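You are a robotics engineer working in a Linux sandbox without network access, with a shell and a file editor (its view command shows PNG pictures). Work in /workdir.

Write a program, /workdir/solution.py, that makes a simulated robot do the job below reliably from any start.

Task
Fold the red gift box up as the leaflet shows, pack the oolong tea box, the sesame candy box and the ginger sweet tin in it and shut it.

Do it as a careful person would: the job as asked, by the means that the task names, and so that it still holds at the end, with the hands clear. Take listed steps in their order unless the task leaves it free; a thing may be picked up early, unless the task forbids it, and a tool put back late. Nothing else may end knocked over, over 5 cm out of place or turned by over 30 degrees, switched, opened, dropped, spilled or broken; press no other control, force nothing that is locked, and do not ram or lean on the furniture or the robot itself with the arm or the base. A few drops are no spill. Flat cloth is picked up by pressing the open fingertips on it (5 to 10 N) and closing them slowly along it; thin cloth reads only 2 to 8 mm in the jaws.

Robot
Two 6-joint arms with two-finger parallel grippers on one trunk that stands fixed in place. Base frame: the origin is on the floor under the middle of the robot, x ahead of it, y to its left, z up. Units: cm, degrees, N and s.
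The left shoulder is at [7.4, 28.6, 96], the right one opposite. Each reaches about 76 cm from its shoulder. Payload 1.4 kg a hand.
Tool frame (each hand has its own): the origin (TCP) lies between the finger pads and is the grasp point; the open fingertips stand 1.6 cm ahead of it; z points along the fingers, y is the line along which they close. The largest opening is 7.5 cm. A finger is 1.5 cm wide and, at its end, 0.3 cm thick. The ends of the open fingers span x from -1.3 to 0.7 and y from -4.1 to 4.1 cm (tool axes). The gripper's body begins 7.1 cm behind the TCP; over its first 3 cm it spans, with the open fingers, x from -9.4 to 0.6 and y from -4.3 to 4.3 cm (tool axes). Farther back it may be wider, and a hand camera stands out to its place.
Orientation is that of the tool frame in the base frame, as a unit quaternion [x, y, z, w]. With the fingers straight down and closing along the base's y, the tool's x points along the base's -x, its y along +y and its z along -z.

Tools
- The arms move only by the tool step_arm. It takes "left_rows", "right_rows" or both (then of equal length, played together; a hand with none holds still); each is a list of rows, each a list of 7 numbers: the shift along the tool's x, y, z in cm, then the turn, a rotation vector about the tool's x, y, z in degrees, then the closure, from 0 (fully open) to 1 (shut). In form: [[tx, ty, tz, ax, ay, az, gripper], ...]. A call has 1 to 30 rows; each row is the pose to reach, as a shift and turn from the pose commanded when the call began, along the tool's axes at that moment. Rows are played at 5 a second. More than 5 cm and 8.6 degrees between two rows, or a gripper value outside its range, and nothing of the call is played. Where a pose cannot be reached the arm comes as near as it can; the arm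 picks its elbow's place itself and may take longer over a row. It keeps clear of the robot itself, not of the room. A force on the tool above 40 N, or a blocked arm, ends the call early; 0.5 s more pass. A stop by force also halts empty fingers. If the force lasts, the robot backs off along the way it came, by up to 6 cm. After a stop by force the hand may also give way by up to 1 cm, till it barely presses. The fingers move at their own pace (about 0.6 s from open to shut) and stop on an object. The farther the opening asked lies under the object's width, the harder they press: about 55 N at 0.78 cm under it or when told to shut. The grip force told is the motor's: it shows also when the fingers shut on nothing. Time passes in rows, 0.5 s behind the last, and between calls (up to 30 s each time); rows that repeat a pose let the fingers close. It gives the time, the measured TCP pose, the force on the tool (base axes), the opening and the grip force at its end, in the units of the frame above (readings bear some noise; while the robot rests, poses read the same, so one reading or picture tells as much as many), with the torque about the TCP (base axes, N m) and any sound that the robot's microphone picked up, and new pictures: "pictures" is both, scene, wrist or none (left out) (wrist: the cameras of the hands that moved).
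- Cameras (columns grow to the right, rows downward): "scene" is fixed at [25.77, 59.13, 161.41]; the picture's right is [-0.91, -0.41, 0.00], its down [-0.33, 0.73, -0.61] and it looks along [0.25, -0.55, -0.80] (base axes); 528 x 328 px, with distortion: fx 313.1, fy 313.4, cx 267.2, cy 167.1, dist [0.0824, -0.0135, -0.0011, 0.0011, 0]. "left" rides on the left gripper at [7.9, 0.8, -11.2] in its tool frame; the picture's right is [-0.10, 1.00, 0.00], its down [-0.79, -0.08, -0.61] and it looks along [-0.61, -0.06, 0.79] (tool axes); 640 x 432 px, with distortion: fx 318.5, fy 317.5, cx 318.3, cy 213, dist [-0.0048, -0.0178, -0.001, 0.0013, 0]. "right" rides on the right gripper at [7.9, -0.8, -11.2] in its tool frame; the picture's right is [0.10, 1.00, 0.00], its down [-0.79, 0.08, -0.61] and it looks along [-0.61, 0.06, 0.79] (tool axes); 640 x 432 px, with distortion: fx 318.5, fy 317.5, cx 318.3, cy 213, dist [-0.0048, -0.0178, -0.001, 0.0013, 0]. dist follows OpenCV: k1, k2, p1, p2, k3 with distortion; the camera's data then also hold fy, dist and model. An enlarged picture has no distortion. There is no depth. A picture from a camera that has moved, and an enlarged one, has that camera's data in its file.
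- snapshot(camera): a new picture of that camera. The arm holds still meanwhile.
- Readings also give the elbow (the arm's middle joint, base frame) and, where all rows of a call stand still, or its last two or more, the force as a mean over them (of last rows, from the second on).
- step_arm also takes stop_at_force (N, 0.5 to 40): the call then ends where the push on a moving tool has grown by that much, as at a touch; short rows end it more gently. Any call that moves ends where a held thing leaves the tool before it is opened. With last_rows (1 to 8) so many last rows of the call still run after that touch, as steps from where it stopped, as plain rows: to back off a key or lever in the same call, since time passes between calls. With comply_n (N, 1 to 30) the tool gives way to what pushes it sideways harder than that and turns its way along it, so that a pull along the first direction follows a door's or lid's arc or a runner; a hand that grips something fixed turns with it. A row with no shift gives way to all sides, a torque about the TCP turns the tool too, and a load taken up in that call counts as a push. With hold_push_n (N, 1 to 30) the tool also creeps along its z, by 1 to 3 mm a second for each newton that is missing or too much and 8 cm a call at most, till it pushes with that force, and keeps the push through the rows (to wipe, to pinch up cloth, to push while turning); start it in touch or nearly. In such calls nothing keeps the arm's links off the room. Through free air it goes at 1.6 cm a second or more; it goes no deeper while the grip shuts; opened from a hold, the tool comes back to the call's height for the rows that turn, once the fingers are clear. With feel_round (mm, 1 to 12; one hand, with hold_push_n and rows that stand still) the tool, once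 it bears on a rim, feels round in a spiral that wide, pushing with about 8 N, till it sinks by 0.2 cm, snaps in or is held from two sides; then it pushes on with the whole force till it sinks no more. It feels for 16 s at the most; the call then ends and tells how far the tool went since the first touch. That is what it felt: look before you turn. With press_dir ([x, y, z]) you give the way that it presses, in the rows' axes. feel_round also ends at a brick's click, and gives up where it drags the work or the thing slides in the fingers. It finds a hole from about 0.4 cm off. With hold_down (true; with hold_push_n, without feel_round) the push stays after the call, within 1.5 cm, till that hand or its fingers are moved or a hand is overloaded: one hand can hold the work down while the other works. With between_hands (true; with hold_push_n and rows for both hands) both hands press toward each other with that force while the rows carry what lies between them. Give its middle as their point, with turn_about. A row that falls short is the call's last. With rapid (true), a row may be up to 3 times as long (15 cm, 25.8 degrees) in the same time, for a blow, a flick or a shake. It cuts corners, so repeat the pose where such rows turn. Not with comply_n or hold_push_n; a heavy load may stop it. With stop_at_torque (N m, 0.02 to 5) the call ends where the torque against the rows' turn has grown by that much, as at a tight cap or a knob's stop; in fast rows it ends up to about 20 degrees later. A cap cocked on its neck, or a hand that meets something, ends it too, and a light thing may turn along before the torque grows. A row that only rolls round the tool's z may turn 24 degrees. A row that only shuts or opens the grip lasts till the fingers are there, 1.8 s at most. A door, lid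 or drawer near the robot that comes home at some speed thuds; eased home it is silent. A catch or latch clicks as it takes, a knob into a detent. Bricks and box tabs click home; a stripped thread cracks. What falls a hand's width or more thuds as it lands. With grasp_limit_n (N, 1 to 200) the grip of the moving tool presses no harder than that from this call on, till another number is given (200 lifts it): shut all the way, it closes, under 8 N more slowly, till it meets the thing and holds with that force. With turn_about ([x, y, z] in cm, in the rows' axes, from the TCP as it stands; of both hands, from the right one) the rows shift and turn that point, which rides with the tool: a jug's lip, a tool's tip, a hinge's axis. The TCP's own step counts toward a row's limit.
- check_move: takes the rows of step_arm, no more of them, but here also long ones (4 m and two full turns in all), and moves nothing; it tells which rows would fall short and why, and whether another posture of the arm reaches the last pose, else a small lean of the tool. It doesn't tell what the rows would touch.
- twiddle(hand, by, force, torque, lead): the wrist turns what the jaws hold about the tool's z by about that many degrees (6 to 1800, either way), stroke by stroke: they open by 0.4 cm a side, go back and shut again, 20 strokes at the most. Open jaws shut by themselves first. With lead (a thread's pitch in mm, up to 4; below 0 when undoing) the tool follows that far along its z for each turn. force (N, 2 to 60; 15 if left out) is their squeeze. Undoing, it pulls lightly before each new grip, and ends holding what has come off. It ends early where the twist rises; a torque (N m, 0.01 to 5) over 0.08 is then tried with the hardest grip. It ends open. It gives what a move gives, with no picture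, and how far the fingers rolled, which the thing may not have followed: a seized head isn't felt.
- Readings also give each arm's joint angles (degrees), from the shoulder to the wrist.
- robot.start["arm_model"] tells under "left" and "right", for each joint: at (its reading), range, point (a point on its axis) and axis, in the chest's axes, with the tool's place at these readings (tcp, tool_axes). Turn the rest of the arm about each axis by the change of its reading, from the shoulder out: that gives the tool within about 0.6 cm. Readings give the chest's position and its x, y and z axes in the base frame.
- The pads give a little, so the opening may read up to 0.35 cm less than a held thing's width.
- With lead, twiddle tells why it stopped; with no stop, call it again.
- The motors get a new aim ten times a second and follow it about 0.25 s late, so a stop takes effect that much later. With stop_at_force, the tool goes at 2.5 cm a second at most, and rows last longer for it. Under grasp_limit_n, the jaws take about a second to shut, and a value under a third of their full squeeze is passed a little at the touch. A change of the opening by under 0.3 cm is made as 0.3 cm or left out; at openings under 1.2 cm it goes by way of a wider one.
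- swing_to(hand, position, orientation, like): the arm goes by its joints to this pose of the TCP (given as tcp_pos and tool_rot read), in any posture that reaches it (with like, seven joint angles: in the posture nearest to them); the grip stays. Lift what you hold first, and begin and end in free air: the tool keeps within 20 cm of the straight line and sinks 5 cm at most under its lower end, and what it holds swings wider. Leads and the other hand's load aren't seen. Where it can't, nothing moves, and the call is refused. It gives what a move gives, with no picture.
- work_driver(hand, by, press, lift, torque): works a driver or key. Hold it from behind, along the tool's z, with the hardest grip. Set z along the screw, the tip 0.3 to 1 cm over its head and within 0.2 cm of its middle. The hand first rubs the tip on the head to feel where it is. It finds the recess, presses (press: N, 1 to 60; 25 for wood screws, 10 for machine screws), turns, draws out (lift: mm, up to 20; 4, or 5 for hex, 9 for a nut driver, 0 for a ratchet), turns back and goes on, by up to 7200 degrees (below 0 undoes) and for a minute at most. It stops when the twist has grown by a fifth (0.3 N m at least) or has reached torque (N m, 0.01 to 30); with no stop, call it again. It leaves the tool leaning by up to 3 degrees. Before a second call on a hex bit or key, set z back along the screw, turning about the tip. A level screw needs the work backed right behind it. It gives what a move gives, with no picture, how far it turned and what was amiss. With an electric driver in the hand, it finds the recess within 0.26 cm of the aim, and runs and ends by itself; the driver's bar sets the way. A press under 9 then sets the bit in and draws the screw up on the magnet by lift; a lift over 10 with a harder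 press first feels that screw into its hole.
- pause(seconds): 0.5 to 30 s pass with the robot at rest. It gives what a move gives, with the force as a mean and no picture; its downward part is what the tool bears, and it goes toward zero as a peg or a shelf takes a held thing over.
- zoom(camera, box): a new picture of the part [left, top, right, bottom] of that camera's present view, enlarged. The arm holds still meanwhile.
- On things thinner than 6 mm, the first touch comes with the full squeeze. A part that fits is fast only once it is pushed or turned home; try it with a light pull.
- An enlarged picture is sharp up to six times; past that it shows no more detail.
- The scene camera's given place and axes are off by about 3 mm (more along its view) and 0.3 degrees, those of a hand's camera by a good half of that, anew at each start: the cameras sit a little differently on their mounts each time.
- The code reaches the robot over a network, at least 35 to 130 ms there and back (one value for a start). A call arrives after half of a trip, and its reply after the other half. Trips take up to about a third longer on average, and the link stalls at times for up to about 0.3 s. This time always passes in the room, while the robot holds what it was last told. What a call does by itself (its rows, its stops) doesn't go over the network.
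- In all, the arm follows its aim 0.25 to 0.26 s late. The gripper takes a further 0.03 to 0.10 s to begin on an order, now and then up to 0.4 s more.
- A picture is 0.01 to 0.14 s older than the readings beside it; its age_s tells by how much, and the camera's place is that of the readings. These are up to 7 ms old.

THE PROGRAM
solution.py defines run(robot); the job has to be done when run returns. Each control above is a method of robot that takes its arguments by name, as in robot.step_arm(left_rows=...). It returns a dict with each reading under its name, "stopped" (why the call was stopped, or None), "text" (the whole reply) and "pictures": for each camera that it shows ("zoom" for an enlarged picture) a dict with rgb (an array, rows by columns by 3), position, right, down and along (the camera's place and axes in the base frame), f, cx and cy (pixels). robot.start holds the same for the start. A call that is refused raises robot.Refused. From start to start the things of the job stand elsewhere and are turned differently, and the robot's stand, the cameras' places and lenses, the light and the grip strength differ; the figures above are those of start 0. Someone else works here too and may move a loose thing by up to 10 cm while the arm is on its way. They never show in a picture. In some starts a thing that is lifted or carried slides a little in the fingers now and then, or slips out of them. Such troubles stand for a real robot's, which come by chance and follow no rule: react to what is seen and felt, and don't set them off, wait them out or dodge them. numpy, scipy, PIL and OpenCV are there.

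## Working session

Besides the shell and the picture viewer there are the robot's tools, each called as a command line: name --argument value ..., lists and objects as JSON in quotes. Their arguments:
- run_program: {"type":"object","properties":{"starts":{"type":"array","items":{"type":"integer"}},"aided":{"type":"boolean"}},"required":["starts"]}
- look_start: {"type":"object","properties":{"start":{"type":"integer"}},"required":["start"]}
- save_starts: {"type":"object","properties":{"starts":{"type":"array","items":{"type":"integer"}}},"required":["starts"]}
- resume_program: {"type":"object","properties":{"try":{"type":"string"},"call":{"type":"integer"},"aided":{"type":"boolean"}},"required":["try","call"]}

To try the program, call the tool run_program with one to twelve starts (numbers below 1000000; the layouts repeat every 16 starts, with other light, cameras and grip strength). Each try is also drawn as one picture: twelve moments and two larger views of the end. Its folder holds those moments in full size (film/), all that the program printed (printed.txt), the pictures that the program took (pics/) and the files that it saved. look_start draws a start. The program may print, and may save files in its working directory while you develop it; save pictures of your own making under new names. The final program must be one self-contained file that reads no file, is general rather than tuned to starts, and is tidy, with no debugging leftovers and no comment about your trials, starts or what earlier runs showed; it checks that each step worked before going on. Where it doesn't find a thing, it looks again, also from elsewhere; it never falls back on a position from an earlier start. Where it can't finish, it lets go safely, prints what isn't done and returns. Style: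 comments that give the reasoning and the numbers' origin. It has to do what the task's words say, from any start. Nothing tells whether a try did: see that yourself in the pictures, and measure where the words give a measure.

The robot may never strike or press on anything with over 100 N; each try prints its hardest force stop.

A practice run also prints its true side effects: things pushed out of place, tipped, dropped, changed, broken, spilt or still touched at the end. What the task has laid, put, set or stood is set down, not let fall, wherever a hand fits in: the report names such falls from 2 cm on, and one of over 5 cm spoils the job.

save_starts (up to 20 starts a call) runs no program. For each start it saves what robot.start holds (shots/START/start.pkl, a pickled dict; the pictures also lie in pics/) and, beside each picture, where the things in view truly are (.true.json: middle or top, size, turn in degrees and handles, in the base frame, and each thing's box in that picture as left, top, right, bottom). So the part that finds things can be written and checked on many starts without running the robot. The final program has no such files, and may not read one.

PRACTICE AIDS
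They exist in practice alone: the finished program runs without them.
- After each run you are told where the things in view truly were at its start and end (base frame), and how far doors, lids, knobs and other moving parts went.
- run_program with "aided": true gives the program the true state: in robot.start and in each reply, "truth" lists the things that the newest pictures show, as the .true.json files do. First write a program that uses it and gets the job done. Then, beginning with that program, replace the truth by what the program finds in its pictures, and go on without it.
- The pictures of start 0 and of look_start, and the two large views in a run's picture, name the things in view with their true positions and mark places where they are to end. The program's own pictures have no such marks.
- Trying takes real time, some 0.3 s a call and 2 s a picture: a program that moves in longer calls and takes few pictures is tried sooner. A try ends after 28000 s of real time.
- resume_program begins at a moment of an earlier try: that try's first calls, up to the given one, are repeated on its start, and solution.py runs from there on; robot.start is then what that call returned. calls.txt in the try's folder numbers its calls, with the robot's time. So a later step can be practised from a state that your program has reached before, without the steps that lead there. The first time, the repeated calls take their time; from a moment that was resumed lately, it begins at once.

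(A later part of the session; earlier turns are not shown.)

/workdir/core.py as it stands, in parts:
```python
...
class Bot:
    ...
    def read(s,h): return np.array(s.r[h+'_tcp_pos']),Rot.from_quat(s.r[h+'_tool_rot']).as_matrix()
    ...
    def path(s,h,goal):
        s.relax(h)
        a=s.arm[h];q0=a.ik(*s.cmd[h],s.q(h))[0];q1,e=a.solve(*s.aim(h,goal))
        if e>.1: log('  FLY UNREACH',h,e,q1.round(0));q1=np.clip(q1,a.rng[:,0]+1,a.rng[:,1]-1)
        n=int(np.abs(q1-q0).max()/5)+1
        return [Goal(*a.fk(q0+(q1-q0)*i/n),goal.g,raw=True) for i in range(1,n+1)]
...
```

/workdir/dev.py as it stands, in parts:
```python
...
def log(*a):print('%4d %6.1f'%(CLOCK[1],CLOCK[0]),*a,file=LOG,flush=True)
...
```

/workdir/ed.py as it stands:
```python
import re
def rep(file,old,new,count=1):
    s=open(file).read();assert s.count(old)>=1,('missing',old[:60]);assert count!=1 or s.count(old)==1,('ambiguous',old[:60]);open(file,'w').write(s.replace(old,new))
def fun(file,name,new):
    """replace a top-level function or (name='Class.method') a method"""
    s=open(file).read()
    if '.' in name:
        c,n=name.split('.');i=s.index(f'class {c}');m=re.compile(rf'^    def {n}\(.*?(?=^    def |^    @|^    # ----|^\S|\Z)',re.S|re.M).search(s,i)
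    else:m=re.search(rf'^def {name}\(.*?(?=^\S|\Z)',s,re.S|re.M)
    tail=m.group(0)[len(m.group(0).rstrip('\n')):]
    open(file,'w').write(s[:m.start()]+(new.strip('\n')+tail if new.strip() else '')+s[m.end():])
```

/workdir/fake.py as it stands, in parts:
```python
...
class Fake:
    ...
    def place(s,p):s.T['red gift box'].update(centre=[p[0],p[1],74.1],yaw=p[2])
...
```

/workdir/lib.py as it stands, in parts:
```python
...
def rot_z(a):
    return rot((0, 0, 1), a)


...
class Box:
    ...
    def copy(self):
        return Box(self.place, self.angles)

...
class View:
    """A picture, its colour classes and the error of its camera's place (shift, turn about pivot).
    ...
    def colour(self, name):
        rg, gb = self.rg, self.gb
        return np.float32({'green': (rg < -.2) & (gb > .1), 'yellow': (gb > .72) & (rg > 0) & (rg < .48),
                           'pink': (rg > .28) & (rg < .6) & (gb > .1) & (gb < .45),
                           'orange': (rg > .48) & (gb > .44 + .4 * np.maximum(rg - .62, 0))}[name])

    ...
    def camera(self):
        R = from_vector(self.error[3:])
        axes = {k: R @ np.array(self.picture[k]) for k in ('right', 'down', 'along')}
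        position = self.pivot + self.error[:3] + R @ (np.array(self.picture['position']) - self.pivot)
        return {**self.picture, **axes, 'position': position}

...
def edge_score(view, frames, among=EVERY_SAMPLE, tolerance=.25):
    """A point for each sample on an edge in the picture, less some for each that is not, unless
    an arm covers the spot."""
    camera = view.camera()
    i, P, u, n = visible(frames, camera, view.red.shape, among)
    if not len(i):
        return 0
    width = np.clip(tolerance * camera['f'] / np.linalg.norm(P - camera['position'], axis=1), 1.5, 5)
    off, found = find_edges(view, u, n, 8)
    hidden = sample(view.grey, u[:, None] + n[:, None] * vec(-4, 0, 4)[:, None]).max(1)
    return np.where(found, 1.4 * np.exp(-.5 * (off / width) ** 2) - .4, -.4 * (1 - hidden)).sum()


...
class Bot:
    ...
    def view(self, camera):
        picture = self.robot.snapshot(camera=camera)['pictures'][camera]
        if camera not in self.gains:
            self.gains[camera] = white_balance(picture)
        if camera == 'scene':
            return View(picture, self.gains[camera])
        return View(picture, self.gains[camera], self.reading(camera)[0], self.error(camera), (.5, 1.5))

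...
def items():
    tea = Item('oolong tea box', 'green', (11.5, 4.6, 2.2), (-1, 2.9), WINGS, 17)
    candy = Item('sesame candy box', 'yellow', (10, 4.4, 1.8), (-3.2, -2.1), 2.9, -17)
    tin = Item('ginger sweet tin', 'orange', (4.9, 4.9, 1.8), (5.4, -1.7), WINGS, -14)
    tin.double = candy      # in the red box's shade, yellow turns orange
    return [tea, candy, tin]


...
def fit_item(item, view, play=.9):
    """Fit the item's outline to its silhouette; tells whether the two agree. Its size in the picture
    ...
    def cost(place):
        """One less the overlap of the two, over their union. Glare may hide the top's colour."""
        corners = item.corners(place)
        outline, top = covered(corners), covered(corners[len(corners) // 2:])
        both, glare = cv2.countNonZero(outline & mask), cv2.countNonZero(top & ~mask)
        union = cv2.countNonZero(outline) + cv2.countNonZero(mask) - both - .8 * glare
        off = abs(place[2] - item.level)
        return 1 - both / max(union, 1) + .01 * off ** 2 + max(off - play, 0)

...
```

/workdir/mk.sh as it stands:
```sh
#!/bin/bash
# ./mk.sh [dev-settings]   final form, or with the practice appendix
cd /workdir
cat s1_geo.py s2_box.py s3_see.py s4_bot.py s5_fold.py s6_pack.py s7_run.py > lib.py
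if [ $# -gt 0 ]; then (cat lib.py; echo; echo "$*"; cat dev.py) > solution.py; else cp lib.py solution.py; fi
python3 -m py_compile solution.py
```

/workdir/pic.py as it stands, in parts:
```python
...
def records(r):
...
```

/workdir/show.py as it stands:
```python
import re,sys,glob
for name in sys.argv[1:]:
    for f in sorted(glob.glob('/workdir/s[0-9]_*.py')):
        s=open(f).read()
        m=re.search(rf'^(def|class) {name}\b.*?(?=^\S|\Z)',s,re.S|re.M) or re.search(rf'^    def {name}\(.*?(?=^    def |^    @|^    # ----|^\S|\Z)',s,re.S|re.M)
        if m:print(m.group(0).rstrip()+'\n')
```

```bash
cd /workdir && python3 show.py patch colour_mask tints descend; grep -n "green" s*.py; sed -n '/^class View/,/^class /p' s3_see.py | head -80; cat t14.py; grep -ln "fit_item" t*.py; sed -n '/def fit_item/,/^$/p' dev.py
```

```text
def patch(view, item, expected):
    """The item's silhouette: the hull of its colour's blob near `expected`, which fills in print
    and glare. Glare turns the tin's lid pink, and its gold rim reads as yellow."""
    mask = view.colour(item.colour)
    if item.round:
        mask = np.maximum(mask, view.colour('pink') * cv2.dilate(expected, np.ones((9, 9), np.uint8)))
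    mask = cv2.morphologyEx(mask, cv2.MORPH_OPEN, np.ones((3, 3), np.uint8))
    if item.round:
        mask = np.maximum(mask, view.colour('yellow') * cv2.dilate(mask, np.ones((15, 15), np.uint8)))
    count, labels = cv2.connectedComponents(np.uint8(cv2.morphologyEx(mask, cv2.MORPH_CLOSE, np.ones((5, 5)))))
    nearness = np.exp(-cv2.distanceTransform(1 - expected, cv2.DIST_L2, 3) / 60)
    weights = np.bincount(labels.ravel(), (mask * nearness).ravel(), count)[1:]
    inside = np.bincount(labels.ravel(), expected.ravel(), count) / np.bincount(labels.ravel(), None, count).clip(1)
    silhouette = np.zeros(mask.shape, np.uint8)
    if count > 1:
        blobs = [1 + weights.argmax(), *(1 + np.flatnonzero(inside[1:] > .8))]
        cv2.fillConvexPoly(silhouette, cv2.convexHull(cv2.findNonZero(np.uint8(np.isin(labels, blobs)))), 1)
    return silhouette

def descend(cost, start, axes, sizes):
    """Pattern search: step along the axes while that lowers the cost, in ever smaller steps."""
    best = np.array(start, float)
    least = cost(best)
    for size in sizes:
        while True:
            trials = [best + k * size * np.array(axis) for axis in axes for k in (1, -1)]
            costs = [cost(trial) for trial in trials]
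            if min(costs) >= least:
                break
            least, best = min(costs), trials[np.argmin(costs)]
    return best

s3_see.py:95:    Classes go by the logarithms of red/green and green/blue, which shade leaves unchanged:
s3_see.py:114:        return np.float32({'green': (rg < -.2) & (gb > .1), 'yellow': (gb > .72) & (rg > 0) & (rg < .48),
s5_fold.py:21:    """The tray is a 16 x 24 cm gap in the wood that holds the green, yellow and orange things."""
s5_fold.py:23:    things = np.max([view.from_above(view.colour(c), 2) for view in views for c in ('green', 'yellow', 'orange')], 0)
s6_pack.py:45:    tea = Item('oolong tea box', 'green', (11.5, 4.6, 2.2), (-1, 2.9), WINGS, 17)
solution.py:467:    Classes go by the logarithms of red/green and green/blue, which shade leaves unchanged:
solution.py:486:        return np.float32({'green': (rg < -.2) & (gb > .1), 'yellow': (gb > .72) & (rg > 0) & (rg < .48),
solution.py:1163:    """The tray is a 16 x 24 cm gap in the wood that holds the green, yellow and orange things."""
solution.py:1165:    things = np.max([view.from_above(view.colour(c), 2) for view in views for c in ('green', 'yellow', 'orange')], 0)
solution.py:2417:    tea = Item('oolong tea box', 'green', (11.5, 4.6, 2.2), (-1, 2.9), WINGS, 17)
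class View:
    """A picture, its colour classes and the error of its camera's place (shift, turn about pivot).

    Classes go by the logarithms of red/green and green/blue, which shade leaves unchanged:
    wood reads (0.17, 0.3), the red card (0.9, 0.1) and the arms (0, 0).
    """

    def __init__(self, picture, gains, pivot=None, error=(0,) * 6, doubt=(1e-3, 1e-3)):
        self.picture, self.hits = picture, 0
        self.pivot = np.array(picture['position'] if pivot is None else pivot, float)
        self.error, self.prior, self.doubt = np.array(error, float), np.array(error, float), np.repeat(doubt, 3)
        r, g, b = cv2.split((cv2.GaussianBlur(picture['rgb'].astype(np.float32), (0, 0), .6) + 4) * gains)
        self.rg, self.gb = np.log(r / g), np.log(g / b)
        self.red = np.float32((self.rg > .62) & (self.gb < .35 + .3 * (self.rg - .62)))
        self.pale = np.float32((self.rg < .5) & (self.gb > .16) & (g > 38))     # wood, or cut card
        self.wood = np.float32((np.abs(self.rg - .2) < .11) & (np.abs(self.gb - .36) < .13) & (g > 50))
        self.level = g - .42 * r        # about 0 on red card, however it is lit
        self.grey = np.float32((np.hypot(self.rg, self.gb) < .2) | (self.rg < .5) & (g < 45))     # the arms
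        self.evidence = None

    def colour(self, name):
        rg, gb = self.rg, self.gb
        return np.float32({'green': (rg < -.2) & (gb > .1), 'yellow': (gb > .72) & (rg > 0) & (rg < .48),
                           'pink': (rg > .28) & (rg < .6) & (gb > .1) & (gb < .45),
                           'orange': (rg > .48) & (gb > .44 + .4 * np.maximum(rg - .62, 0))}[name])

    def from_above(self, image, height=0):
        return sample(image, map_pixels(self.camera(), height))

    def camera(self):
        R = from_vector(self.error[3:])
        axes = {k: R @ np.array(self.picture[k]) for k in ('right', 'down', 'along')}
        position = self.pivot + self.error[:3] + R @ (np.array(self.picture['position']) - self.pivot)
        return {**self.picture, **axes, 'position': position}

    def painted(self, frames, names):
        """Where these panels are, in a picture a quarter as wide."""
        camera, mask = self.camera(), np.zeros(np.array(self.red.shape) // 4, np.uint8)
        rims = [RIM[name] @ frames[name][0][:, :2].T + frames[name][1] for name in names]
        points = np.vstack(rims)
        pixels = np.int32(4 * project(camera, points).clip(-3000, 3000) - 6)
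        ahead, ends = (points - camera['position']) @ camera['along'] > 2, np.cumsum([len(rim) for rim in rims])
        for u, kept in zip(np.split(pixels, ends[:-1]), np.split(ahead, ends[:-1])):
            if kept.sum() > 2:
                cv2.fillConvexPoly(mask, u[kept], 1, shift=4)
        return mask

    def weigh(self, box):
        """Each quarter-size pixel's say on whether card is there, in square cm: red for, and other
        colours against, but for the arms, the lid's print and the things to pack, which hide card.
        Beyond the table there is red furniture."""
        camera, (height, width) = self.camera(), np.array(self.red.shape) // 4
        bright = cv2.dilate(np.float32((self.gb > .65) | (self.rg < -.25)), np.ones((5, 5), np.uint8))
        red, cover = (cv2.resize(image[:4 * height, :4 * width], (width, height), interpolation=cv2.INTER_AREA)
                      for image in (self.red, np.maximum(self.grey, bright)))
        v, u = 4 * np.mgrid[:height, :width][..., None] + 1.5
        rays = camera['along'] + ((u - camera['cx']) * camera['right'] + (v - camera['cy']) * camera['down']) / camera['f']
        x, y, _ = (camera['position'] + rays * (TABLE - camera['position'][2]) / np.minimum(rays[..., 2:], -1e-3)).T
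        on_table = ((x < 74) & (y > -49) & (y < 70) & (x > 10)).T
        area = (4 * np.linalg.norm(box.origin - camera['position']) / camera['f']) ** 2
        self.evidence = np.float32(area * (red * on_table - np.maximum(1 - red - cover, 0)))


def best_match(inside, around, polygons, turns):
    """The place (x, y, heading) on the map at which the polygons cover most of `inside` and a
    2 cm rim round them most of `around`, and that sum for each square cm of the polygons."""
    best = (None, -np.inf)
    for turn in turns:
        shape = np.zeros((320, 320), np.uint8)      # drawn four times finer than the map
        for polygon in polygons:
            cv2.fillConvexPoly(shape, np.int32(4 * (polygon @ rot_z(turn)[1::-1, :2].T) + 162), 1)
        shape, wider = (cv2.resize(np.float32(image), (80, 80), interpolation=cv2.INTER_AREA)
                        for image in (shape, cv2.dilate(shape, np.ones((17, 17), np.uint8))))
        score = sum(cv2.filter2D(np.float32(image), -1, kernel, borderType=cv2.BORDER_CONSTANT)
                    for image, kernel in ((inside, shape), (around, wider - shape)))
        score = score[15:70] / shape.sum()          # beyond x = 70 stands the leaflet
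        i, j = np.unravel_index(score.argmax(), score.shape)
        if score[i, j] > best[1]:
            best = vec(*MAP[15 + i, j], turn), score[i, j]
    return best
from lib import *
import pickle,glob,sys
np.set_printoptions(precision=1,suppress=True,linewidth=200)
def load(d,s):
    st,M,box,g,goal,tr,ck=pickle.load(open(d+f'/step{s}.pkl','rb'))
    b=Bot.__new__(Bot);b.__dict__.update(st);b.arm={h:Arm(M['arm_model'][h],np.array(M['chest position']),h) for h in END}
    b.offsets={h:Offsets(b.arm[h]) for h in END}
    for h in END:
        for x in st['seen'][h]:b.offsets[h].add(*x)
    b.box=box and Box(*box);b.goal={};b.grip=None
    b.now={}
    for h in END:
        p,R=b.command[h];q=b.arm[h].solve(p,R)[0]
        b.now.update({h+'_tcp_pos':list(p),h+'_tool_rot':list(Rotation.from_matrix(R).as_quat()),h+'_joint angles':list(np.insert(q,2,0)),h+'_width':1})
    return b
if __name__=='__main__':
  for d in sorted(glob.glob('runs/086_start*')):
    for s,h in ((3,'right'),(5,'left')):
        try:b=load(d,s+1 if glob.glob(d+f'/step{s+1}.pkl') else s)
        except Exception as e:continue
        b.box.place=[vec(*map(float,re.search(r'\[(.*)\]',l).group(1).split())) for l in open(d+'/log.txt') if 'place end_ears' in l][(s-3)//2]
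        a=load(d,s).angle(h+' back ear')
        G=[on_ear(b,h,'back',a,back=4.5,clear=1.8),on_ear(b,h,'back',a,back=2,clear=1.8),on_ear(b,h,'back',a,clear=1.5),on_ear(b,h,'back',a,1),on_ear(b,h,'back',-10,1),on_ear(b,h,'back',20,1),on_ear(b,h,'back',60,0,7)]
        print(d[-2:],h,b.box.place,'%.0f'%a,np.array([b.arm[h].solve(*b.aim(h,g))[0][2] for g in G]),np.array([b.arm[h].solve(g.p,g.R)[0][2] for g in G[:2]]))
  print(b.arm['left'].low,b.arm['left'].high)
t17.py
def fit_item(item,view,**k):
    before=item.place.copy();ok=_fi(item,view,**k);t=TRUTH.get(item.name)
    pickle.dump(dict(kind='item',n=CLOCK[1],name=item.name,prior=before,views=[meta(view)],truth=t),REC);REC.flush()
    log('item',where(skip=('fit_item',)),item.name[:6],ok,item.place,'moved',item.place-before,t and (t['centre'],t['yaw'],t.get('tilt')));return ok
_learn=Bot.learn
def d_learn(b,hand,view):
    _learn(b,hand,view);d=view.error-view.prior
    if view.hits<=30 or np.abs(d[:3]).max()>.7:log('  learn',where(),hand,'hits',view.hits,d)
Bot.learn=d_learn
_go=Bot.go
def d_go(b,goals,**kw):
    try:return _go(b,goals,**kw)
    finally:
        if b.box:
            log('    go',where(),*['%s tip %s goal %s F %s w %.2f g %.0f'%(h[0],b.tip(h),b.box.R.T@(b.goal[h].p+b.goal[h].R@TIP-b.box.origin),b.box.R.T@b.now[h+'_force'],b.width(h),b.now[h+'_gripper_force']) for h in goals if b.box])
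            if TRUTH and FILM and where().split(':')[0] in FILM and CLOCK[0]>LASTPIC[0]+1.5:probe(b,list(goals))
Bot.go=d_go
def probe(b,hands):
    t0=CLOCK[0];b.view('scene');vs={h:b.view(h) for h in END};T=true_box(b);LASTPIC[0]=CLOCK[0];txt=''
    for h in hands:
        v=vs[h];register(T,v);p,R=b.reading(h);p=p+v.error[:3];R=T.R.T@from_vector(v.error[3:])@R
        txt+=' true tip %s z %s y %s n%d'%(T.R.T@(p-T.origin)+R@TIP,(R[:,2]*100).round(),(R[:,1]*100).round(),v.hits)
    log('      ',' '.join('%s=%.0f'%(short(k),x['now'])+'~'*(x['t']<t0) for k,x in TRUTH.items() if 'now' in x and (abs(x['now']-b.box.angles.get(k,0))>2 or WATCH and re.search(WATCH,k))),'tilt',TRUTH['red gift box'].get('tilt'),txt)
WATCH=globals().get('WATCH')
_bp=Bot.best_place
def d_bp(b,*a):p=_bp(b,*a);log('place',where(),p);return p
Bot.best_place=d_bp
_co=carry_out;STEP=[0]
def carry_out(b,step,*a):
    i=STEP[0];STEP[0]+=1
    if RESUME and i<RESUME[1]:return
    if i>=STOP:raise Stuck('practice stop')
    g=b.grip and {k:(v if k!='box' else (v.place,v.angles)) for k,v in b.grip.__dict__.items() if k!='b'}
    st={k:v for k,v in b.__dict__.items() if k not in('robot','now','arm','box','grip','goal','offsets')};st['seen']={h:b.offsets[h].seen for h in END}
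    pickle.dump((st,MODEL[0],b.box and (b.box.place,b.box.angles),g,{h:x.__dict__ for h,x in b.goal.items()},TRUTH,CLOCK),open(f'step{i}.pkl','wb'))
    log('=== STEP',i,step.__name__,*[getattr(x,'name',x) for x in a],'real %.0f'%(time.time()-T0))
    try:_co(b,step,*a)
    except Exception as e:log('FAILED',repr(e)[:200]);raise
_init=Bot.__init__;MODEL=[None];T0=time.time()
def d_init(b,robot):
    global RESUME
    BOT[0]=b
    if not RESUME:MODEL[0]={k:robot.start[k] for k in('arm_model','chest position')};return _init(b,robot)
    import glob
    t=robot.start.get('t') or robot.r.pause(seconds=.5)['t']-.6
    found=[(abs(pickle.load(open(f,'rb'))[-1][0]-t),f) for r in RESUME.split() for f in glob.glob(f'/workdir/runs/{r}*/step*.pkl')]
    d,f=min(found,key=lambda x:(round(x[0],2),[-ord(c) for c in x[1]]));RESUME=(f,int(re.search(r'step(\d+)',f).group(1)));log('resume',f,'%.2f'%d)
    st,MODEL[0],box,g,goal,tr,ck=pickle.load(open(f,'rb'))
    robot.start={**robot.start,**MODEL[0],'pictures':{'scene':st['scene']}};now=dict(robot.start)
    if 'left_tcp_pos' not in now:robot.start.update(robot.r.pause(seconds=.5));robot.start['pictures']={'scene':st['scene']};ck[1]+=1
    _init(b,robot);b.__dict__.update(st);b.box=box and Box(*box);CLOCK[1]=ck[1]
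    for h in END:
        for x in st['seen'][h]:b.offsets[h].add(*x)
    if TRUTH or MODE!='vision':
        for k,v in tr.items():TRUTH.setdefault(k,v)
    if box and 'red gift box' in tr:BIAS[0]=np.clip(b.box.place-true_box(b).place,-1.3,1.3)
    if b.home is None and box:b.home=b.box.place.copy()
    if g:b.grip=Grip.__new__(Grip);b.grip.__dict__.update(g,b=b,box=Box(*g['box']))
    for h,x in goal.items():b.goal[h]=Goal.__new__(Goal);b.goal[h].__dict__.update(x)
Bot.__init__=d_init
_run=run
def run(robot):
    try:_run(Spy(robot))
    except Exception:log(traceback.format_exc()[-900:]);raise
    log('=== END real %.0f'%(time.time()-T0))
FAIL=globals().get('FAIL')
if FAIL:
    _cl=close_lid;FAILS=[0]
    def close_lid(b,choosy):
        if FAILS[0]:return _cl(b,choosy)
        FAILS[0]=1;see=b.see
        def fake(*a,guess=(),**k):
            see(*a,guess=guess,**k)
            if dict(guess).get('tuck flap')==(114,10):log('FORCED');raise Bumped('forced')
        b.see=fake
        try:return _cl(b,choosy)
        except Bumped:
            b.move('left',*[Goal(*b.pose('left'),0)]*3);b.back_off('left',10);return False
        finally:del b.see
```

```bash
cd /workdir && cat t17.py; sed -n '/def meta/,/^def /p' dev.py; python3 - <<'E'
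from pic import *
from lib import *
R=records('095_start155');x=[x for x in R if x['n']==726 and x['kind']=='item'][0];v=x['views'][0]
im=cv2.imread(v['file'])[...,::-1];print({k:v[k] for k in v if k not in('picture',)}.keys())
V=View({'rgb':im,'position':(0,0,0)},v['gains'])
for y in range(60,180,8):print(y,[(round(float(V.rg[y,x]),2),round(float(V.gb[y,x]),2),int(im[y,x,1])) for x in (255,270,285)])
E
```

```text
"""t17.py RUN n...: replay of item fits; mask (cyan), fit (green), truth (magenta)"""
import sys,numpy as np,cv2
from pic import records,mosaic
import lib
from lib import *
def mkview(v):
    p=dict(v,rgb=cv2.imread(v['file'])[:,:,::-1].copy())
    return View(p,v['gains'],v['pivot'],v['prior'],v['doubt']) if v['pivot'] is not None else View(p,v['gains'])
if __name__=='__main__':
  ims=[]
  for a in sys.argv[1:]:
    if '_' in a:R=[x for x in records(a) if x['kind']=='item'];continue
    x=min(R,key=lambda x:abs(x['n']-int(a)));v=mkview(x['views'][0]);it=[i for i in items() if i.name==x['name']][0]
    it.place=x['prior'].copy();it.level=74.4;ok=fit_item(it,v);im=v.picture['rgb'][:,:,::-1].copy();cam=v.camera();t=x['truth']
    def hull(pl):return cv2.convexHull(np.int32(project(cam,it.corners(pl))))
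    m=patch(v,it,cv2.fillConvexPoly(np.zeros(v.red.shape,np.uint8),hull(it.place),1))
    cv2.drawContours(im,cv2.findContours(m,0,1)[0],-1,(255,255,0),1);cv2.polylines(im,[hull(it.place)],1,(0,255,0),1)
    tp=vec(*t['centre'][:2],t['centre'][2]-it.size[2]/2,t['yaw']);cv2.polylines(im,[hull(tp)],1,(255,0,255),1)
    print(x['n'],ok,it.place.round(1),tp,'prior err',np.round(v.prior,1),'area mask/true',m.sum(),cv2.contourArea(hull(tp)),'along',np.round(cam['along'],2))
    ims.append((str(x['n']),im))
  mosaic(ims,2,640)
def meta(v):return dict({k:x for k,x in v.picture.items() if k!='rgb'},hash=int(v.picture['rgb'].sum(dtype=np.int64)),shape=v.picture['rgb'].shape,pivot=v.pivot,prior=v.prior,doubt=v.doubt,gains=v.gains)
_vi=View.__init__
def d_vi(s,picture,gains,*a,**k):_vi(s,picture,gains,*a,**k);s.gains=gains
dict_keys(['position', 'right', 'down', 'along', 'f', 'cx', 'cy', 'fy', 'dist', 'model', 'age_s', 'hash', 'shape', 'pivot', 'prior', 'doubt', 'gains', 'file'])
60 [(-0.39, 0.41, 75), (0.1, 0.25, 179), (-0.57, 0.35, 93)]
68 [(-0.22, 0.33, 88), (-0.49, 0.35, 87), (-0.51, 0.3, 91)]
76 [(-0.06, 0.32, 106), (-0.2, 0.32, 97), (-0.4, 0.28, 97)]
84 [(0.01, 0.25, 128), (-0.08, 0.3, 101), (-0.37, 0.24, 108)]
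92 [(0.02, 0.27, 119), (-0.02, 0.2, 167), (-0.32, 0.24, 104)]
100 [(-0.01, 0.28, 110), (-0.02, 0.17, 171), (-0.24, 0.21, 114)]
108 [(0.02, 0.21, 122), (-0.06, 0.17, 132), (-0.22, 0.16, 128)]
116 [(-0.03, 0.15, 160), (-0.09, 0.12, 124), (-0.08, 0.14, 157)]
124 [(-0.04, 0.13, 142), (-0.03, 0.13, 157), (-0.11, 0.09, 161)]
132 [(-0.1, 0.1, 124), (-0.07, 0.08, 164), (-0.08, 0.05, 184)]
140 [(-0.06, 0.07, 142), (-0.06, 0.03, 177), (-0.06, 0.05, 192)]
148 [(-0.05, 0.05, 126), (-0.04, 0.03, 168), (-0.04, 0.03, 192)]
156 [(-0.26, 0.4, 52), (-0.11, 0.14, 88), (-0.04, 0.08, 137)]
164 [(0.72, 0.34, 16), (0.17, 0.47, 31), (-0.13, 0.39, 58)]
172 [(1.36, 0.04, 7), (1.36, -0.06, 8), (1.26, -0.06, 9)]
```

```bash
cd /workdir && cp lib.py old/lib_095b.py && python3 - <<'E'
from ed import *
f=[x for x in ('s3_see.py','s6_pack.py') if 'def fit_item' in open(x).read()][0];print(f)
rep(f,'''        """One less the overlap of the two, over their union. Glare may hide the top's colour."""
        corners = item.corners(place)
        outline, top = covered(corners), covered(corners[len(corners) // 2:])
        both, glare = cv2.countNonZero(outline & mask), cv2.countNonZero(top & ~mask)
''','''        """One less the overlap of the two, over their union. Glare may hide the top's colour,
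        but it does not turn it red."""
        corners = item.corners(place)
        outline, top = covered(corners), covered(corners[len(corners) // 2:])
        both, glare = cv2.countNonZero(outline & mask), cv2.countNonZero(top & ~mask & not_red)
''')
rep(f,'''    camera = view.camera()

    def covered(points):''','''    camera, not_red = view.camera(), np.uint8(1 - view.red)

    def covered(points):''')
E
./mk.sh && cat > t36.py <<'E'
import sys,glob,os,importlib.util,numpy as np,cv2,pickle
from multiprocessing import Pool
from pic import records
import lib
sp=importlib.util.spec_from_file_location('o','old/lib_095b.py');old=importlib.util.module_from_spec(sp);sp.loader.exec_module(old)
def one(d):
    L=open(d+'/log.txt').read();out=[]
    for x in records(os.path.basename(d)):
        if x['kind']!='item' or not x['truth'] or not x['views'][0]['file']:continue
        import re
        m=re.search(r'^%d +item (\w+)'%x['n'],L,re.M);w=m and m.group(1)
        if w not in('lies_in_box','set_down'):continue
        row=[]
        for M in (old,lib):
            v=x['views'][0];p=dict(v,rgb=cv2.imread(v['file'])[:,:,::-1].copy());V=M.View(p,v['gains'],v['pivot'],v['prior'],v['doubt'])
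            it=[i for i in M.items() if i.name==x['name']][0];it.place=x['prior'].copy();it.level=it.place[2]
            ok=M.fit_item(it,V,play=0 if w=='lies_in_box' else .9);t=x['truth']
            e=(it.place[:3]-t['centre'])@M.rot_z(x['prior'][3]);row+=[ok,e[0],e[1],(it.place[3]-t['yaw']+90)%180-90 if not it.round else 0]
        out.append((d[5:],x['n'],w,x['name'][:3],np.array(row,float)))
    return out
if __name__=='__main__':
    D=[d for r in('095','091','090','089') for d in sorted(glob.glob(f'runs/{r}_*')) if os.path.exists(d+'/rec.pkl')]
    R=sum(Pool(6).map(one,D),[]);np.set_printoptions(precision=1,suppress=True)
    for w in('lies_in_box','set_down'):
      for n in('ool','ses','gin'):
        A=np.array([r[4] for r in R if r[2]==w and r[3]==n]);print(w,n,len(A),'ok',A[:,0].sum(),A[:,4].sum(),'med',np.median(A,0)[[1,2,3,5,6,7]],'p90',np.percentile(abs(A),90,axis=0)[[1,2,3,5,6,7]])
    for r in R:
        a=r[4]
        if a[0]!=a[4] or r[2]=='lies_in_box' and (max(abs(a[[1,2,5,6]]))>1.2 or max(abs(a[[3,7]]))>7):print(*r)
E
nproc; time python3 t36.py
```

```text
s6_pack.py
2Traceback (most recent call last):
  File "/workdir/t36.py", line 26, in <module>
    A=np.array([r[4] for r in R if r[2]==w and r[3]==n]);print(w,n,len(A),'ok',A[:,0].sum(),A[:,4].sum(),'med',np.median(A,0)[[1,2,3,5,6,7]],'p90',np.percentile(abs(A),90,axis=0)[[1,2,3,5,6,7]])
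                                                                               ~^^^^^
IndexError: too many indices for array: array is 1-dimensional, but 2 were indexed

real	1m8.069s
user	1m6.887s
sys	0m6.809s
```

```bash
cd /workdir && grep -m3 "item " runs/095_start155/log.txt; cat lg.sh; grep -n "not_red" s6_pack.py
```

```text
 701 1128.5 item shift:2574 oolong True [ 63.8 -29.2  74.5  86. ] moved [-0.2 -0.2  0.1 -4. ] ([63.7, -29.4, 75.5], 87.0, 0)
 703 1129.8 item shift:2574 oolong True [ 63.8 -28.9  74.6  86.8] moved [-0.   0.2  0.1  0.8] ([63.7, -29.4, 75.5], 87.0, 0)
 713 1148.2 item set_down:2626 oolong True [  40.3   13.1   84.3 -121.7] moved [ 0.1 -0.1 -0.3  0. ] ([40.2, 12.7, 85.4], 59.0, 12)
#!/bin/bash
# lg.sh RUN [from-step [to-step]]   X=exclude pattern
R=/workdir/runs/$1; [ -d $R ] || R=$(ls -d /workdir/runs/$1* | tail -1); echo $R
awk -v a=${2:-0} -v b=${3:-99} '/=== STEP/{s=$5} s>=a&&s<=b' $R/log.txt | grep -v "'\]  [a-z]* joints allow" | grep -v "\]  stops so far" | grep -v "${X:-zzzz}" | sed 's/  */ /g; s/ hits.*//; s/\[ /[/g; s/\. / /g; s/\.\]/]/g' | awk '{$2="";print}' | cut -c1-${W:-170} | head -${N:-120}
95:    camera, not_red = view.camera(), np.uint8(1 - view.red)
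106:        both, glare = cv2.countNonZero(outline & mask), cv2.countNonZero(top & ~mask & not_red)
```

```bash
cd /workdir && sed -i "s/r'^%d +item (\\\\w+)'/r'^ *%d +[\\\\d.]+ +item (\\\\w+)'/; s/Pool(6)/Pool(2)/" t36.py && grep -n "re.search" t36.py && time python3 t36.py
```

```text
11:        m=re.search(r'^ *%d +[\d.]+ +item (\w+)'%x['n'],L,re.M);w=m and m.group(1)
lies_in_box ool 70 ok 67.0 67.0 med [ 1.   0.4 -0.4 -0.5  0.   0.1] p90 [ 3.2  1.3 10.4  1.4  1.   1.7]
lies_in_box ses 67 ok 67.0 67.0 med [0.2 0.1 0.2 0.3 0.1 0.2] p90 [0.7 0.9 1.2 0.8 0.9 1.1]
lies_in_box gin 33 ok 33.0 33.0 med [-0.3  0.1  0.  -0.3  0.1  0. ] p90 [0.9 0.8 0.  0.9 0.8 0. ]
set_down ool 36 ok 33.0 33.0 med [-0.1  0.1  0.2 -0.2  0.1 -0. ] p90 [1.  1.3 3.4 1.  1.3 2.2]
set_down ses 33 ok 33.0 33.0 med [0.  0.1 1.9 0.  0.  1.7] p90 [0.7 0.9 4.  0.7 0.9 4. ]
set_down gin 33 ok 32.0 32.0 med [ 0.6 -0.1  0.   0.6 -0.   0. ] p90 [1.5 0.8 0.  1.4 0.8 0. ]
095_start153 671 lies_in_box ool [ 1.   2.8  0.9 -7.1  1.   0.1  0.6  0.6]
095_start154 727 lies_in_box ool [ 1.   1.7 -0.3 -2.6  1.  -1.  -0.2 -0.4]
095_start154 795 lies_in_box ool [ 1.  -1.3 -0.3  0.7  1.  -1.3 -0.3  0. ]
095_start155 726 lies_in_box ool [ 1.   2.4  0.1 -6.1  1.  -0.8 -0.1  1.6]
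095_start155 797 lies_in_box ool [  1.    3.8  -0.3 -11.7   1.   -1.   -0.4  -0.2]
095_start155 817 lies_in_box ool [  1.   -1.1   1.  -13.4   1.   -1.   -0.1  -1.2]
095_start155 822 lies_in_box ses [ 1.  -0.3 -0.7  6.7  1.   0.  -1.  17.9]
095_start156 736 lies_in_box ool [ 1.   1.9  0.7 -0.2  1.   1.7  0.4 -0.9]
095_start156 799 lies_in_box ool [ 1.   2.6  0.7  0.1  1.  -0.2  0.2 -0.7]
095_start157 711 lies_in_box ool [ 1.   1.9  0.5 -0.7  1.   0.4  0.2  0.8]
095_start157 777 lies_in_box ool [ 1.   2.   0.4 -0.4  1.  -0.5 -0.  -0.2]
095_start158 829 lies_in_box ool [ 1.   2.1  0.1 -0.6  1.   1.5 -0.4 -0.6]
095_start160 640 lies_in_box ool [ 1.   2.5  1.3 -0.5  1.   1.4  1.1  0.2]
095_start160 670 lies_in_box ses [1.  0.5 1.4 0.2 1.  0.5 1.4 0.2]
095_start160 705 lies_in_box ool [ 1.  -0.1  1.4  0.6  1.  -0.1  1.  -0.1]
095_start160 710 lies_in_box ses [ 1.   0.7  1.4 -2.2  1.   0.7  1.3 -1.3]
095_start161 975 lies_in_box ool [ 1.   1.9  0.1  1.3  1.  -0.5 -0.3  0.5]
095_start163 632 lies_in_box ool [ 1.   2.6  0.9 -1.2  1.   0.2  0.7  1. ]
095_start163 702 lies_in_box ool [ 1.   2.5  1.2 -0.1  1.   0.2  0.9 -1.3]
095_start163 707 lies_in_box ses [1.  1.3 0.7 0.3 1.  1.3 0.7 0.3]
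095_start168 811 lies_in_box ool [ 1.   1.7  0.5  0.7  1.   1.5  0.  -0. ]
091_start129 902 lies_in_box ool [ 1.   2.1  0.1 -0.4  1.   1.4 -0.3 -0.4]
091_start131 637 lies_in_box ool [ 1.  -1.3  1.3 -2.2  1.  -1.2  1.2 -2.9]
091_start131 700 lies_in_box gin [ 1.  -1.2  0.9  0.   1.  -1.   0.9  0. ]
091_start131 705 lies_in_box ool [ 1.   1.6  1.1 -1.   1.  -1.3  0.7 -0.3]
091_start132 875 lies_in_box ool [ 1.   1.5  1.1 -1.3  1.   1.   0.7 -1.3]
091_start135 861 lies_in_box ool [ 1.   1.8  1.  -3.2  1.  -0.9  0.8 -0.2]
091_start135 926 lies_in_box ool [1.  1.7 1.1 0.3 1.  0.8 0.6 0.4]
091_start136 746 lies_in_box ool [ 1.   1.6 -0.4 -1.5  1.  -1.  -0.8  0.7]
091_start137 691 lies_in_box ool [ 1.  -0.3  1.4  0.   1.  -0.3  1.2  0. ]
091_start137 727 lies_in_box ses [ 1.   0.5  1.4 -0.8  1.   0.5  1.3  0.2]
091_start137 766 lies_in_box gin [  1.  -27.1 -10.4   0.    1.  -27.1  -9.9   0. ]
091_start137 771 lies_in_box ool [1.  1.4 1.3 0.4 1.  0.6 1.1 0.2]
091_start137 776 lies_in_box ses [ 1.   0.1  1.3 -0.1  1.   0.1  1.3 -0.1]
091_start138 725 lies_in_box ool [ 1.   1.3 -0.3 -0.4  1.   1.1 -0.7 -1.8]
091_start139 716 lies_in_box ool [  1.    3.3   0.2 -12.6   1.   -0.4  -0.1   0.2]
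091_start139 821 lies_in_box ool [ 1.   2.7  0.2 -9.3  1.   0.8 -0.2  0. ]
091_start140 727 lies_in_box ool [ 1.   1.6  0.5 -1.8  1.   3.   0.2 -1.7]
091_start140 791 lies_in_box ool [  1.    2.8   0.2 -12.7   1.    0.8  -0.2   0.3]
089_start118 663 lies_in_box ool [ 1.   2.4 -0.1  0.1  1.  -0.9 -0.3 -2.1]
089_start118 753 lies_in_box ool [ 1.   3.3 -0.2 -3.7  1.  -1.  -0.3 -1.2]
089_start119 851 lies_in_box ool [ 1.   2.   0.8  2.6  1.   1.3  0.4 -0.4]
089_start122 695 lies_in_box ool [  0.  -45.3 -18.9  53.5   0.  -45.3 -18.9  53.5]
089_start122 723 lies_in_box ool [  0.  -46.1 -17.   57.4   0.  -46.1 -17.   57.4]
089_start124 747 lies_in_box ool [ 1.   2.7  0.3 -7.5  1.  -0.8  0.   0.2]
089_start124 818 lies_in_box ool [ 1.   3.2 -0.  -8.7  1.  -0.6 -0.3  1.3]
089_start125 991 lies_in_box ool [ 1.   2.   0.6 -0.5  1.  -0.9  0.   1.7]
089_start126 881 lies_in_box ool [  0.  -42.1  -5.7 -42.9   0.  -42.1  -5.7 -42.9]
089_start127 800 lies_in_box ool [  1.    3.2  -0.2 -10.3   1.   -0.3  -0.6   0. ]
real	0m19.728s
user	0m26.664s
sys	0m0.902s
```

```bash
cd /workdir && for w in 1.0 1.15; do sed -i "s/- both - .8 \* glare/- both - (.8 if play else $w) * glare/" lib.py; grep -c "if play else $w" lib.py; python3 t36.py | awk '/^lies/ || ($5=="[" && ($11>1.3 || $11<-1.3))' | head -20; ./mk.sh; done
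```

```text
1
lies_in_box ool 70 ok 67.0 67.0 med [ 1.   0.4 -0.4 -0.1  0.   0.1] p90 [ 3.2  1.3 10.4  1.5  1.   1.5]
lies_in_box ses 67 ok 67.0 67.0 med [0.2 0.1 0.2 0.3 0.1 0.2] p90 [0.7 0.9 1.2 0.8 0.9 1. ]
lies_in_box gin 33 ok 33.0 33.0 med [-0.3  0.1  0.  -0.3  0.1  0. ] p90 [0.9 0.8 0.  0.9 0.8 0. ]
095_start153 735 lies_in_box ool [ 1.   0.2  0.6 -6.9  1.   1.4  0.5 -0. ]
095_start156 736 lies_in_box ool [ 1.   1.9  0.7 -0.2  1.   1.7  0.4 -0.9]
095_start158 829 lies_in_box ool [ 1.   2.1  0.1 -0.6  1.   1.6 -0.5  0.2]
095_start160 640 lies_in_box ool [ 1.   2.5  1.3 -0.5  1.   1.5  1.1  0.2]
095_start168 811 lies_in_box ool [ 1.   1.7  0.5  0.7  1.   1.5  0.  -0. ]
091_start129 902 lies_in_box ool [ 1.   2.1  0.1 -0.4  1.   1.4 -0.3 -0.4]
091_start137 766 lies_in_box gin [  1.  -27.1 -10.4   0.    1.  -27.   -9.7   0. ]
091_start138 795 lies_in_box ses [ 1.   0.7 -0.6  0.1  1.   1.8 -0.6  0.2]
091_start140 727 lies_in_box ool [ 1.   1.6  0.5 -1.8  1.   1.5  0.1 -1. ]
089_start122 695 lies_in_box ool [  0.  -45.3 -18.9  53.5   0.  -45.3 -18.9  53.5]
089_start122 723 lies_in_box ool [  0.  -46.1 -17.   57.4   0.  -46.1 -17.   57.4]
089_start126 881 lies_in_box ool [  0.  -42.1  -5.7 -42.9   0.  -42.1  -5.7 -42.9]
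1
lies_in_box ool 70 ok 67.0 67.0 med [ 1.   0.4 -0.4  0.   0.   0.1] p90 [ 3.2  1.3 10.4  1.5  1.   1.6]
lies_in_box ses 67 ok 67.0 67.0 med [0.2 0.1 0.2 0.3 0.1 0.2] p90 [0.7 0.9 1.2 0.8 0.9 1. ]
lies_in_box gin 33 ok 33.0 33.0 med [-0.3  0.1  0.  -0.3  0.1  0. ] p90 [0.9 0.8 0.  0.9 0.8 0. ]
095_start153 735 lies_in_box ool [ 1.   0.2  0.6 -6.9  1.   1.5  0.5 -0. ]
095_start155 822 lies_in_box ses [ 1.  -0.3 -0.7  6.7  1.   2.2  0.   2.2]
095_start156 736 lies_in_box ool [ 1.   1.9  0.7 -0.2  1.   1.6  0.4 -0.2]
095_start158 829 lies_in_box ool [ 1.   2.1  0.1 -0.6  1.   1.6 -0.5  0.2]
095_start160 640 lies_in_box ool [ 1.   2.5  1.3 -0.5  1.   1.5  1.1  0.2]
095_start163 632 lies_in_box ool [ 1.   2.6  0.9 -1.2  1.   1.4  0.6 -1.2]
095_start168 811 lies_in_box ool [ 1.   1.7  0.5  0.7  1.   1.5  0.  -0. ]
091_start129 902 lies_in_box ool [ 1.   2.1  0.1 -0.4  1.   1.4 -0.3 -0.4]
091_start137 766 lies_in_box gin [  1.  -27.1 -10.4   0.    1.  -27.1  -9.7   0. ]
091_start138 795 lies_in_box ses [ 1.   0.7 -0.6  0.1  1.   1.8 -0.6  0.2]
091_start140 727 lies_in_box ool [ 1.   1.6  0.5 -1.8  1.   1.4  0.1 -1. ]
089_start122 695 lies_in_box ool [  0.  -45.3 -18.9  53.5   0.  -45.3 -18.9  53.5]
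089_start122 723 lies_in_box ool [  0.  -46.1 -17.   57.4   0.  -46.1 -17.   57.4]
089_start126 881 lies_in_box ool [  0.  -42.1  -5.7 -42.9   0.  -42.1  -5.7 -42.9]
```

```bash
cd /workdir && grep -c "slide_item" runs/0[89]*/log.txt | grep -v ":0"; sed -n '/def back_off/,/^    def /p;/def relax/,/^    def /p;/def track/,/^    def /p;/def park/,/^    def /p;/def approach/,/^    def /p' s4_bot.py; grep -h "slide_item" runs/09[01]*/log.txt runs/08[89]*/log.txt | sed 's/  */ /g' | cut -c1-130 | head -40
```

```text
runs/088_start100/log.txt:6
runs/088_start102/log.txt:21
runs/088_start114/log.txt:12
runs/091_start136/log.txt:6
runs/095_start155/log.txt:6
    def track(self, hand, *goals, free=None, **options):
        """Go from goal to goal and trim away what lag is left, but for that along `free`.

        The wrist gives up to 0.65 cm for each newton, so a pushing tip would leave its path.
        """
        weight, limit = vec(1, 1, 1, .35, .35, .35), vec(2.5, 2.5, 2.5, 9, 9, 5)
        for goal in goals:
            self.move(hand, goal, **options)
            p, R = self.pose(hand)
            lag = np.r_[goal.p - p, to_vector(goal.R @ R.T)]
            if free is not None:
                n = goal.force / np.linalg.norm(goal.force) if free is True else self.box.R @ free
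                lag[:3] -= n * (n @ (goal.p + goal.R @ TIP - p - R @ TIP))
            J = weight[:, None] * self.arm[hand].jacobian(self.joints(hand))
            step = J.T @ np.linalg.solve(J @ J.T + .002 * np.eye(6), weight * lag)
            self.trim[hand] = np.clip(self.trim[hand] + .7 * step, -limit, limit)

    def pinch(self, hand, goal, force=45):
    def relax(self, hand):
        self.trim[hand] = np.zeros(6)

    def wait(self, seconds):
    def park(self, *hands):
        """Wait above the table's near corners, the camera looking down at the work."""
        for hand in hands:
            self.travel(hand, Goal((32, 38 if hand == 'left' else -30, 96), DOWN))

    def back_off(self, hand, by=7):
    def back_off(self, hand, by=7):
        """Take the push off, let go of the card, and draw the hand back along its fingers."""
        self.relax(hand)
        p, R = self.pose(hand)
        self.move(hand, Goal(p - .5 * R[:, 2], R), speed=1.5)
        if self.width(hand) > .08 and not self.load[hand]:
            wide = closure_for(3 if self.width(hand) < .6 else JAWS)
            self.move(hand, *[Goal(p - .5 * R[:, 2], R, min(wide, self.closure[hand]))] * 4, grasp_limit_n=40)
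        self.move(hand, Goal(p - by * R[:, 2] + (0, 0, 2), R), speed=1.5)

    # ---- pictures

    def view(self, camera):
    def approach(self, hand, goal, *hinges):
        """Travel to goal(), a place just off the box, and look, above all at these hinges; follow
        if the box has been moved."""
        for _ in range(3):
            self.travel(hand, goal())
            self.see(hand, guess={name: (self.angle(name), 6) for name in hinges})
            if np.linalg.norm(goal().p - self.goal[hand].p) < 2:
                break

    # ---- where to work

    def best_place(self, usual, keys, least_x=0):
 697 1132.1 go slide_item:2656 r tip [-2.7 -0.7 11.7] goal [-1.8 1. 10.8] F [ 8. -0.9 -0.6] w 6.17 g 0
 698 1133.4 go slide_item:2657 r tip [-2.8 -0.4 7.8] goal [-2.5 -0.5 7.4] F [-6.7 0.8 1.1] w 6.17 g 0
 699 1134.4 go slide_item:2657 r tip [-2.4 -1.5 4.9] goal [-2.5 -1.4 4.9] F [-5.2 0.9 0. ] w 6.17 g 0
 700 1135.3 go slide_item:2657 r tip [-2.3 -2.3 3.5] goal [-2.5 -2.3 3.6] F [ 5.8 -2.2 0.1] w 6.17 g 0
 701 1136.3 go slide_item:2657 r tip [-3. -2.4 2.5] goal [-2.5 -2.3 1.4] F [ 2.1 -0.8 2.7] w 6.16 g 0
 702 1138.6 go slide_item:2658 r tip [-2.7 -2.4 1.4] goal [-2.5 -2.3 1.4] F [-1.2 0.1 0.6] w 4.56 g 10
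 759 1168.5 go slide_item:2589 r tip [-2.6 -1.3 11.8] goal [-3.3 -0.2 11.7] F [-6.2 0.1 1.3] w 6.01 g 0
 760 1169.8 go slide_item:2590 r tip [-2.6 -0.9 7.6] goal [-2.3 -0.5 7.4] F [-3.2 -0.1 -0.1] w 6.01 g 0
 761 1170.8 go slide_item:2590 r tip [-2.3 -1.6 5. ] goal [-2.3 -1.5 4.9] F [ 7. -0.5 0.6] w 6.01 g 0
 762 1171.7 go slide_item:2590 r tip [-2.7 -2.6 4.2] goal [-2.3 -2.5 3.6] F [-1.4 -0.6 1.1] w 6.01 g 0
 763 1172.8 go slide_item:2590 r tip [-2.4 -2.8 1.8] goal [-2.3 -2.5 1.4] F [-6.1 0.4 1.3] w 6.00 g 0
 764 1175.0 go slide_item:2591 r tip [-2.4 -2.5 1.5] goal [-2.3 -2.5 1.4] F [ 0.2 -1.1 1.7] w 4.61 g 7
 796 1334.9 go slide_item:2589 r tip [-0.1 -0.5 10.9] goal [ 0.6 -0.2 10.9] F [ 6.2 1. -0.4] w 6.00 g 0
 797 1336.1 go slide_item:2590 r tip [-1.4 -0.6 7.5] goal [-1.5 -0.5 7.4] F [-2.5 -0.7 -0.7] w 6.00 g 0
 798 1337.3 go slide_item:2590 r tip [-0.8 -1.4 3.7] goal [-1.5 -1.5 4.9] F [ 6.3 0.5 -0.6] w 6.00 g 0
 799 1338.3 go slide_item:2590 r tip [-1.7 -2.5 4. ] goal [-1.5 -2.6 3.6] F [0.9 0.5 0.4] w 6.00 g 0
 800 1339.4 go slide_item:2590 r tip [-2.1 -2.8 2.9] goal [-1.5 -2.6 1.4] F [ 7.4 -0.1 0.3] w 6.00 g 0
 801 1341.7 go slide_item:2591 r tip [-1.5 -2.7 1.6] goal [-1.5 -2.6 1.4] F [-0.7 0.3 1.2] w 4.56 g 8
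 811 1354.4 go slide_item:2589 r tip [ 0.9 -0.2 10.8] goal [ 1.5 0.2 10.4] F [-6.2 -1.5 1.2] w 6.16 g 0
 812 1355.8 go slide_item:2590 r tip [ 0. -0.3 6.9] goal [-2. -0.5 7.4] F [-3. -0. -0.3] w 6.16 g 0
 813 1357.3 go slide_item:2590 r tip [-0.1 -1.2 3.3] goal [-2. -1.5 4.9] F [5.9 0.5 1.4] w 6.16 g 0
 814 1358.3 go slide_item:2590 r tip [-0.6 -1.7 3.6] goal [-2. -2.5 3.6] F [-1.3 0.7 5.8] w 6.16 g 0
 815 1359.4 ! slide_item:2590 ['r'] the right forearm leant on something, up to 8 N
 815 1359.4 go slide_item:2590 r tip [-1.5 -2.4 3.6] goal [-2. -2.5 1.4] F [3.4 1.5 8.3] w 6.16 g 0
 816 1361.9 ! slide_item:2591 ['r'] the right forearm leant on something, up to 8 N
 816 1361.9 go slide_item:2591 r tip [-2.2 -3.2 1.5] goal [-2. -2.5 1.4] F [-1.4 0.9 0.7] w 4.56 g 11
 826 1372.5 go slide_item:2589 r tip [ 1. -0.6 10.3] goal [ 1.5 -0.1 10.6] F [ 8.3 0.7 -1. ] w 6.16 g 0
 827 1373.8 go slide_item:2590 r tip [-0.4 -0.3 7.1] goal [-1.6 -0.5 7.4] F [-4. -0.2 -2.5] w 6.16 g 0
 828 1375.3 go slide_item:2590 r tip [-0.4 -1.2 3.4] goal [-1.6 -1.4 4.9] F [4.9 0.9 0.4] w 6.16 g 0
 829 1376.1 go slide_item:2590 r tip [-0.7 -1.7 3.6] goal [-1.6 -2.3 3.6] F [5.2 1.1 4.3] w 6.16 g 0
 830 1377.3 go slide_item:2590 r tip [-1.2 -2.8 1.7] goal [-1.6 -2.3 1.4] F [-3.1 -0.1 2.5] w 6.16 g 0
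 831 1379.5 ! slide_item:2591 ['r'] the right forearm leant on something, up to 4 N
 831 1379.5 go slide_item:2591 r tip [-1.8 -2.4 1.3] goal [-1.6 -2.3 1.4] F [ 1.2 -0.5 2.8] w 4.56 g 10
 811 1326.0 go slide_item:2589 r tip [-1.9 -1.2 11.2] goal [-2.9 -1.5 12.4] F [-2.5 -1. 0.1] w 6.01 g 0
 812 1327.3 go slide_item:2590 r tip [-2.2 -0.9 7.4] goal [-2.2 -0.5 7.4] F [-3.8 0.3 1.2] w 6.01 g 0
 813 1328.3 go slide_item:2590 r tip [-2.3 -1.7 5.2] goal [-2.2 -1.5 4.9] F [-2.6 -0.2 1. ] w 6.01 g 0
 814 1329.3 go slide_item:2590 r tip [-2.8 -2.3 4.3] goal [-2.2 -2.5 3.6] F [-1.3 0.9 1.8] w 6.01 g 0
 815 1330.4 go slide_item:2590 r tip [-2.8 -2.4 2.6] goal [-2.2 -2.5 1.4] F [-3.5 0.8 2.4] w 6.01 g 0
 816 1332.6 go slide_item:2591 r tip [-2.3 -2.6 1.1] goal [-2.2 -2.5 1.4] F [ 0.9 -0.6 2. ] w 4.52 g 10
 826 1347.7 go slide_item:2589 r tip [-1.2 -1.2 10.3] goal [-2.5 -1.5 12.4] F [ 6.5 -0.4 -1.2] w 6.20 g 0
```

```bash
cd /workdir && N=400 W=160 X="zzzz" ./lg.sh 095_start161 0 15 | grep -E "STEP|!|tray|FAILED" | head -70; cat runs/095_start161/printed.txt | tail -5
```

```text
0  === STEP 0 lay_out real 0
7  blank True [33.3 17.8 -101.2] [33.3 17.7 -101 ] tray [47 -16 16] edge 16.5
20  blank True [33.5 21.1 -100.1] [33.5 21 -100 ] tray [47 -16 16] edge 16.5
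39  blank True [31.6 20.3 -88.6] [31.6 20.2 -89 ] tray [47 -16 16] edge 16.5
53  blank True [30.5 20.1 -79.2] [30.5 20 -79 ] tray [47 -16 16] edge 16.5
67  blank True [30 19 -72.8] [30 18.9 -73 ] tray [47 -16 16] edge 16.5
80  blank True [29.9 21.3 -72 ] [30 21.2 -72 ] tray [47 -16 16] edge 16.5
105  blank True [32.1 20.9 -44.4] [32.1 20.8 -44 ] tray [47 -16 16] edge 16.5
128  blank True [33.5 18 -32.2] [33.5 17.9 -32 ] tray [47 -16 16] edge 16.5
144  blank True [35.2 17.8 -26.8] [35.2 17.7 -27 ] tray [47 -16 16] edge 16.5
160  blank True [41.5 18.1 -11.2] [41.5 18 -11 ] tray [47 -16 16] edge 16.5
174  blank True [41.9 18.1 -10.4] [41.9 18.1 -10 ] tray [47 -16 16] edge 16.5
176  === STEP 1 front_wall real 349
205  ! lift_front:1488 ['r'] stopped in row 1 (right hand): the arm was blocked; the commanded pose is now the measured one stopped in row 1 (right hand): the a
307  === STEP 2 back_wall real 725
412  === STEP 3 end_ears right real 1039
Giving up: the box cannot be held down to open its lid again. Not done: shut the lid.
```

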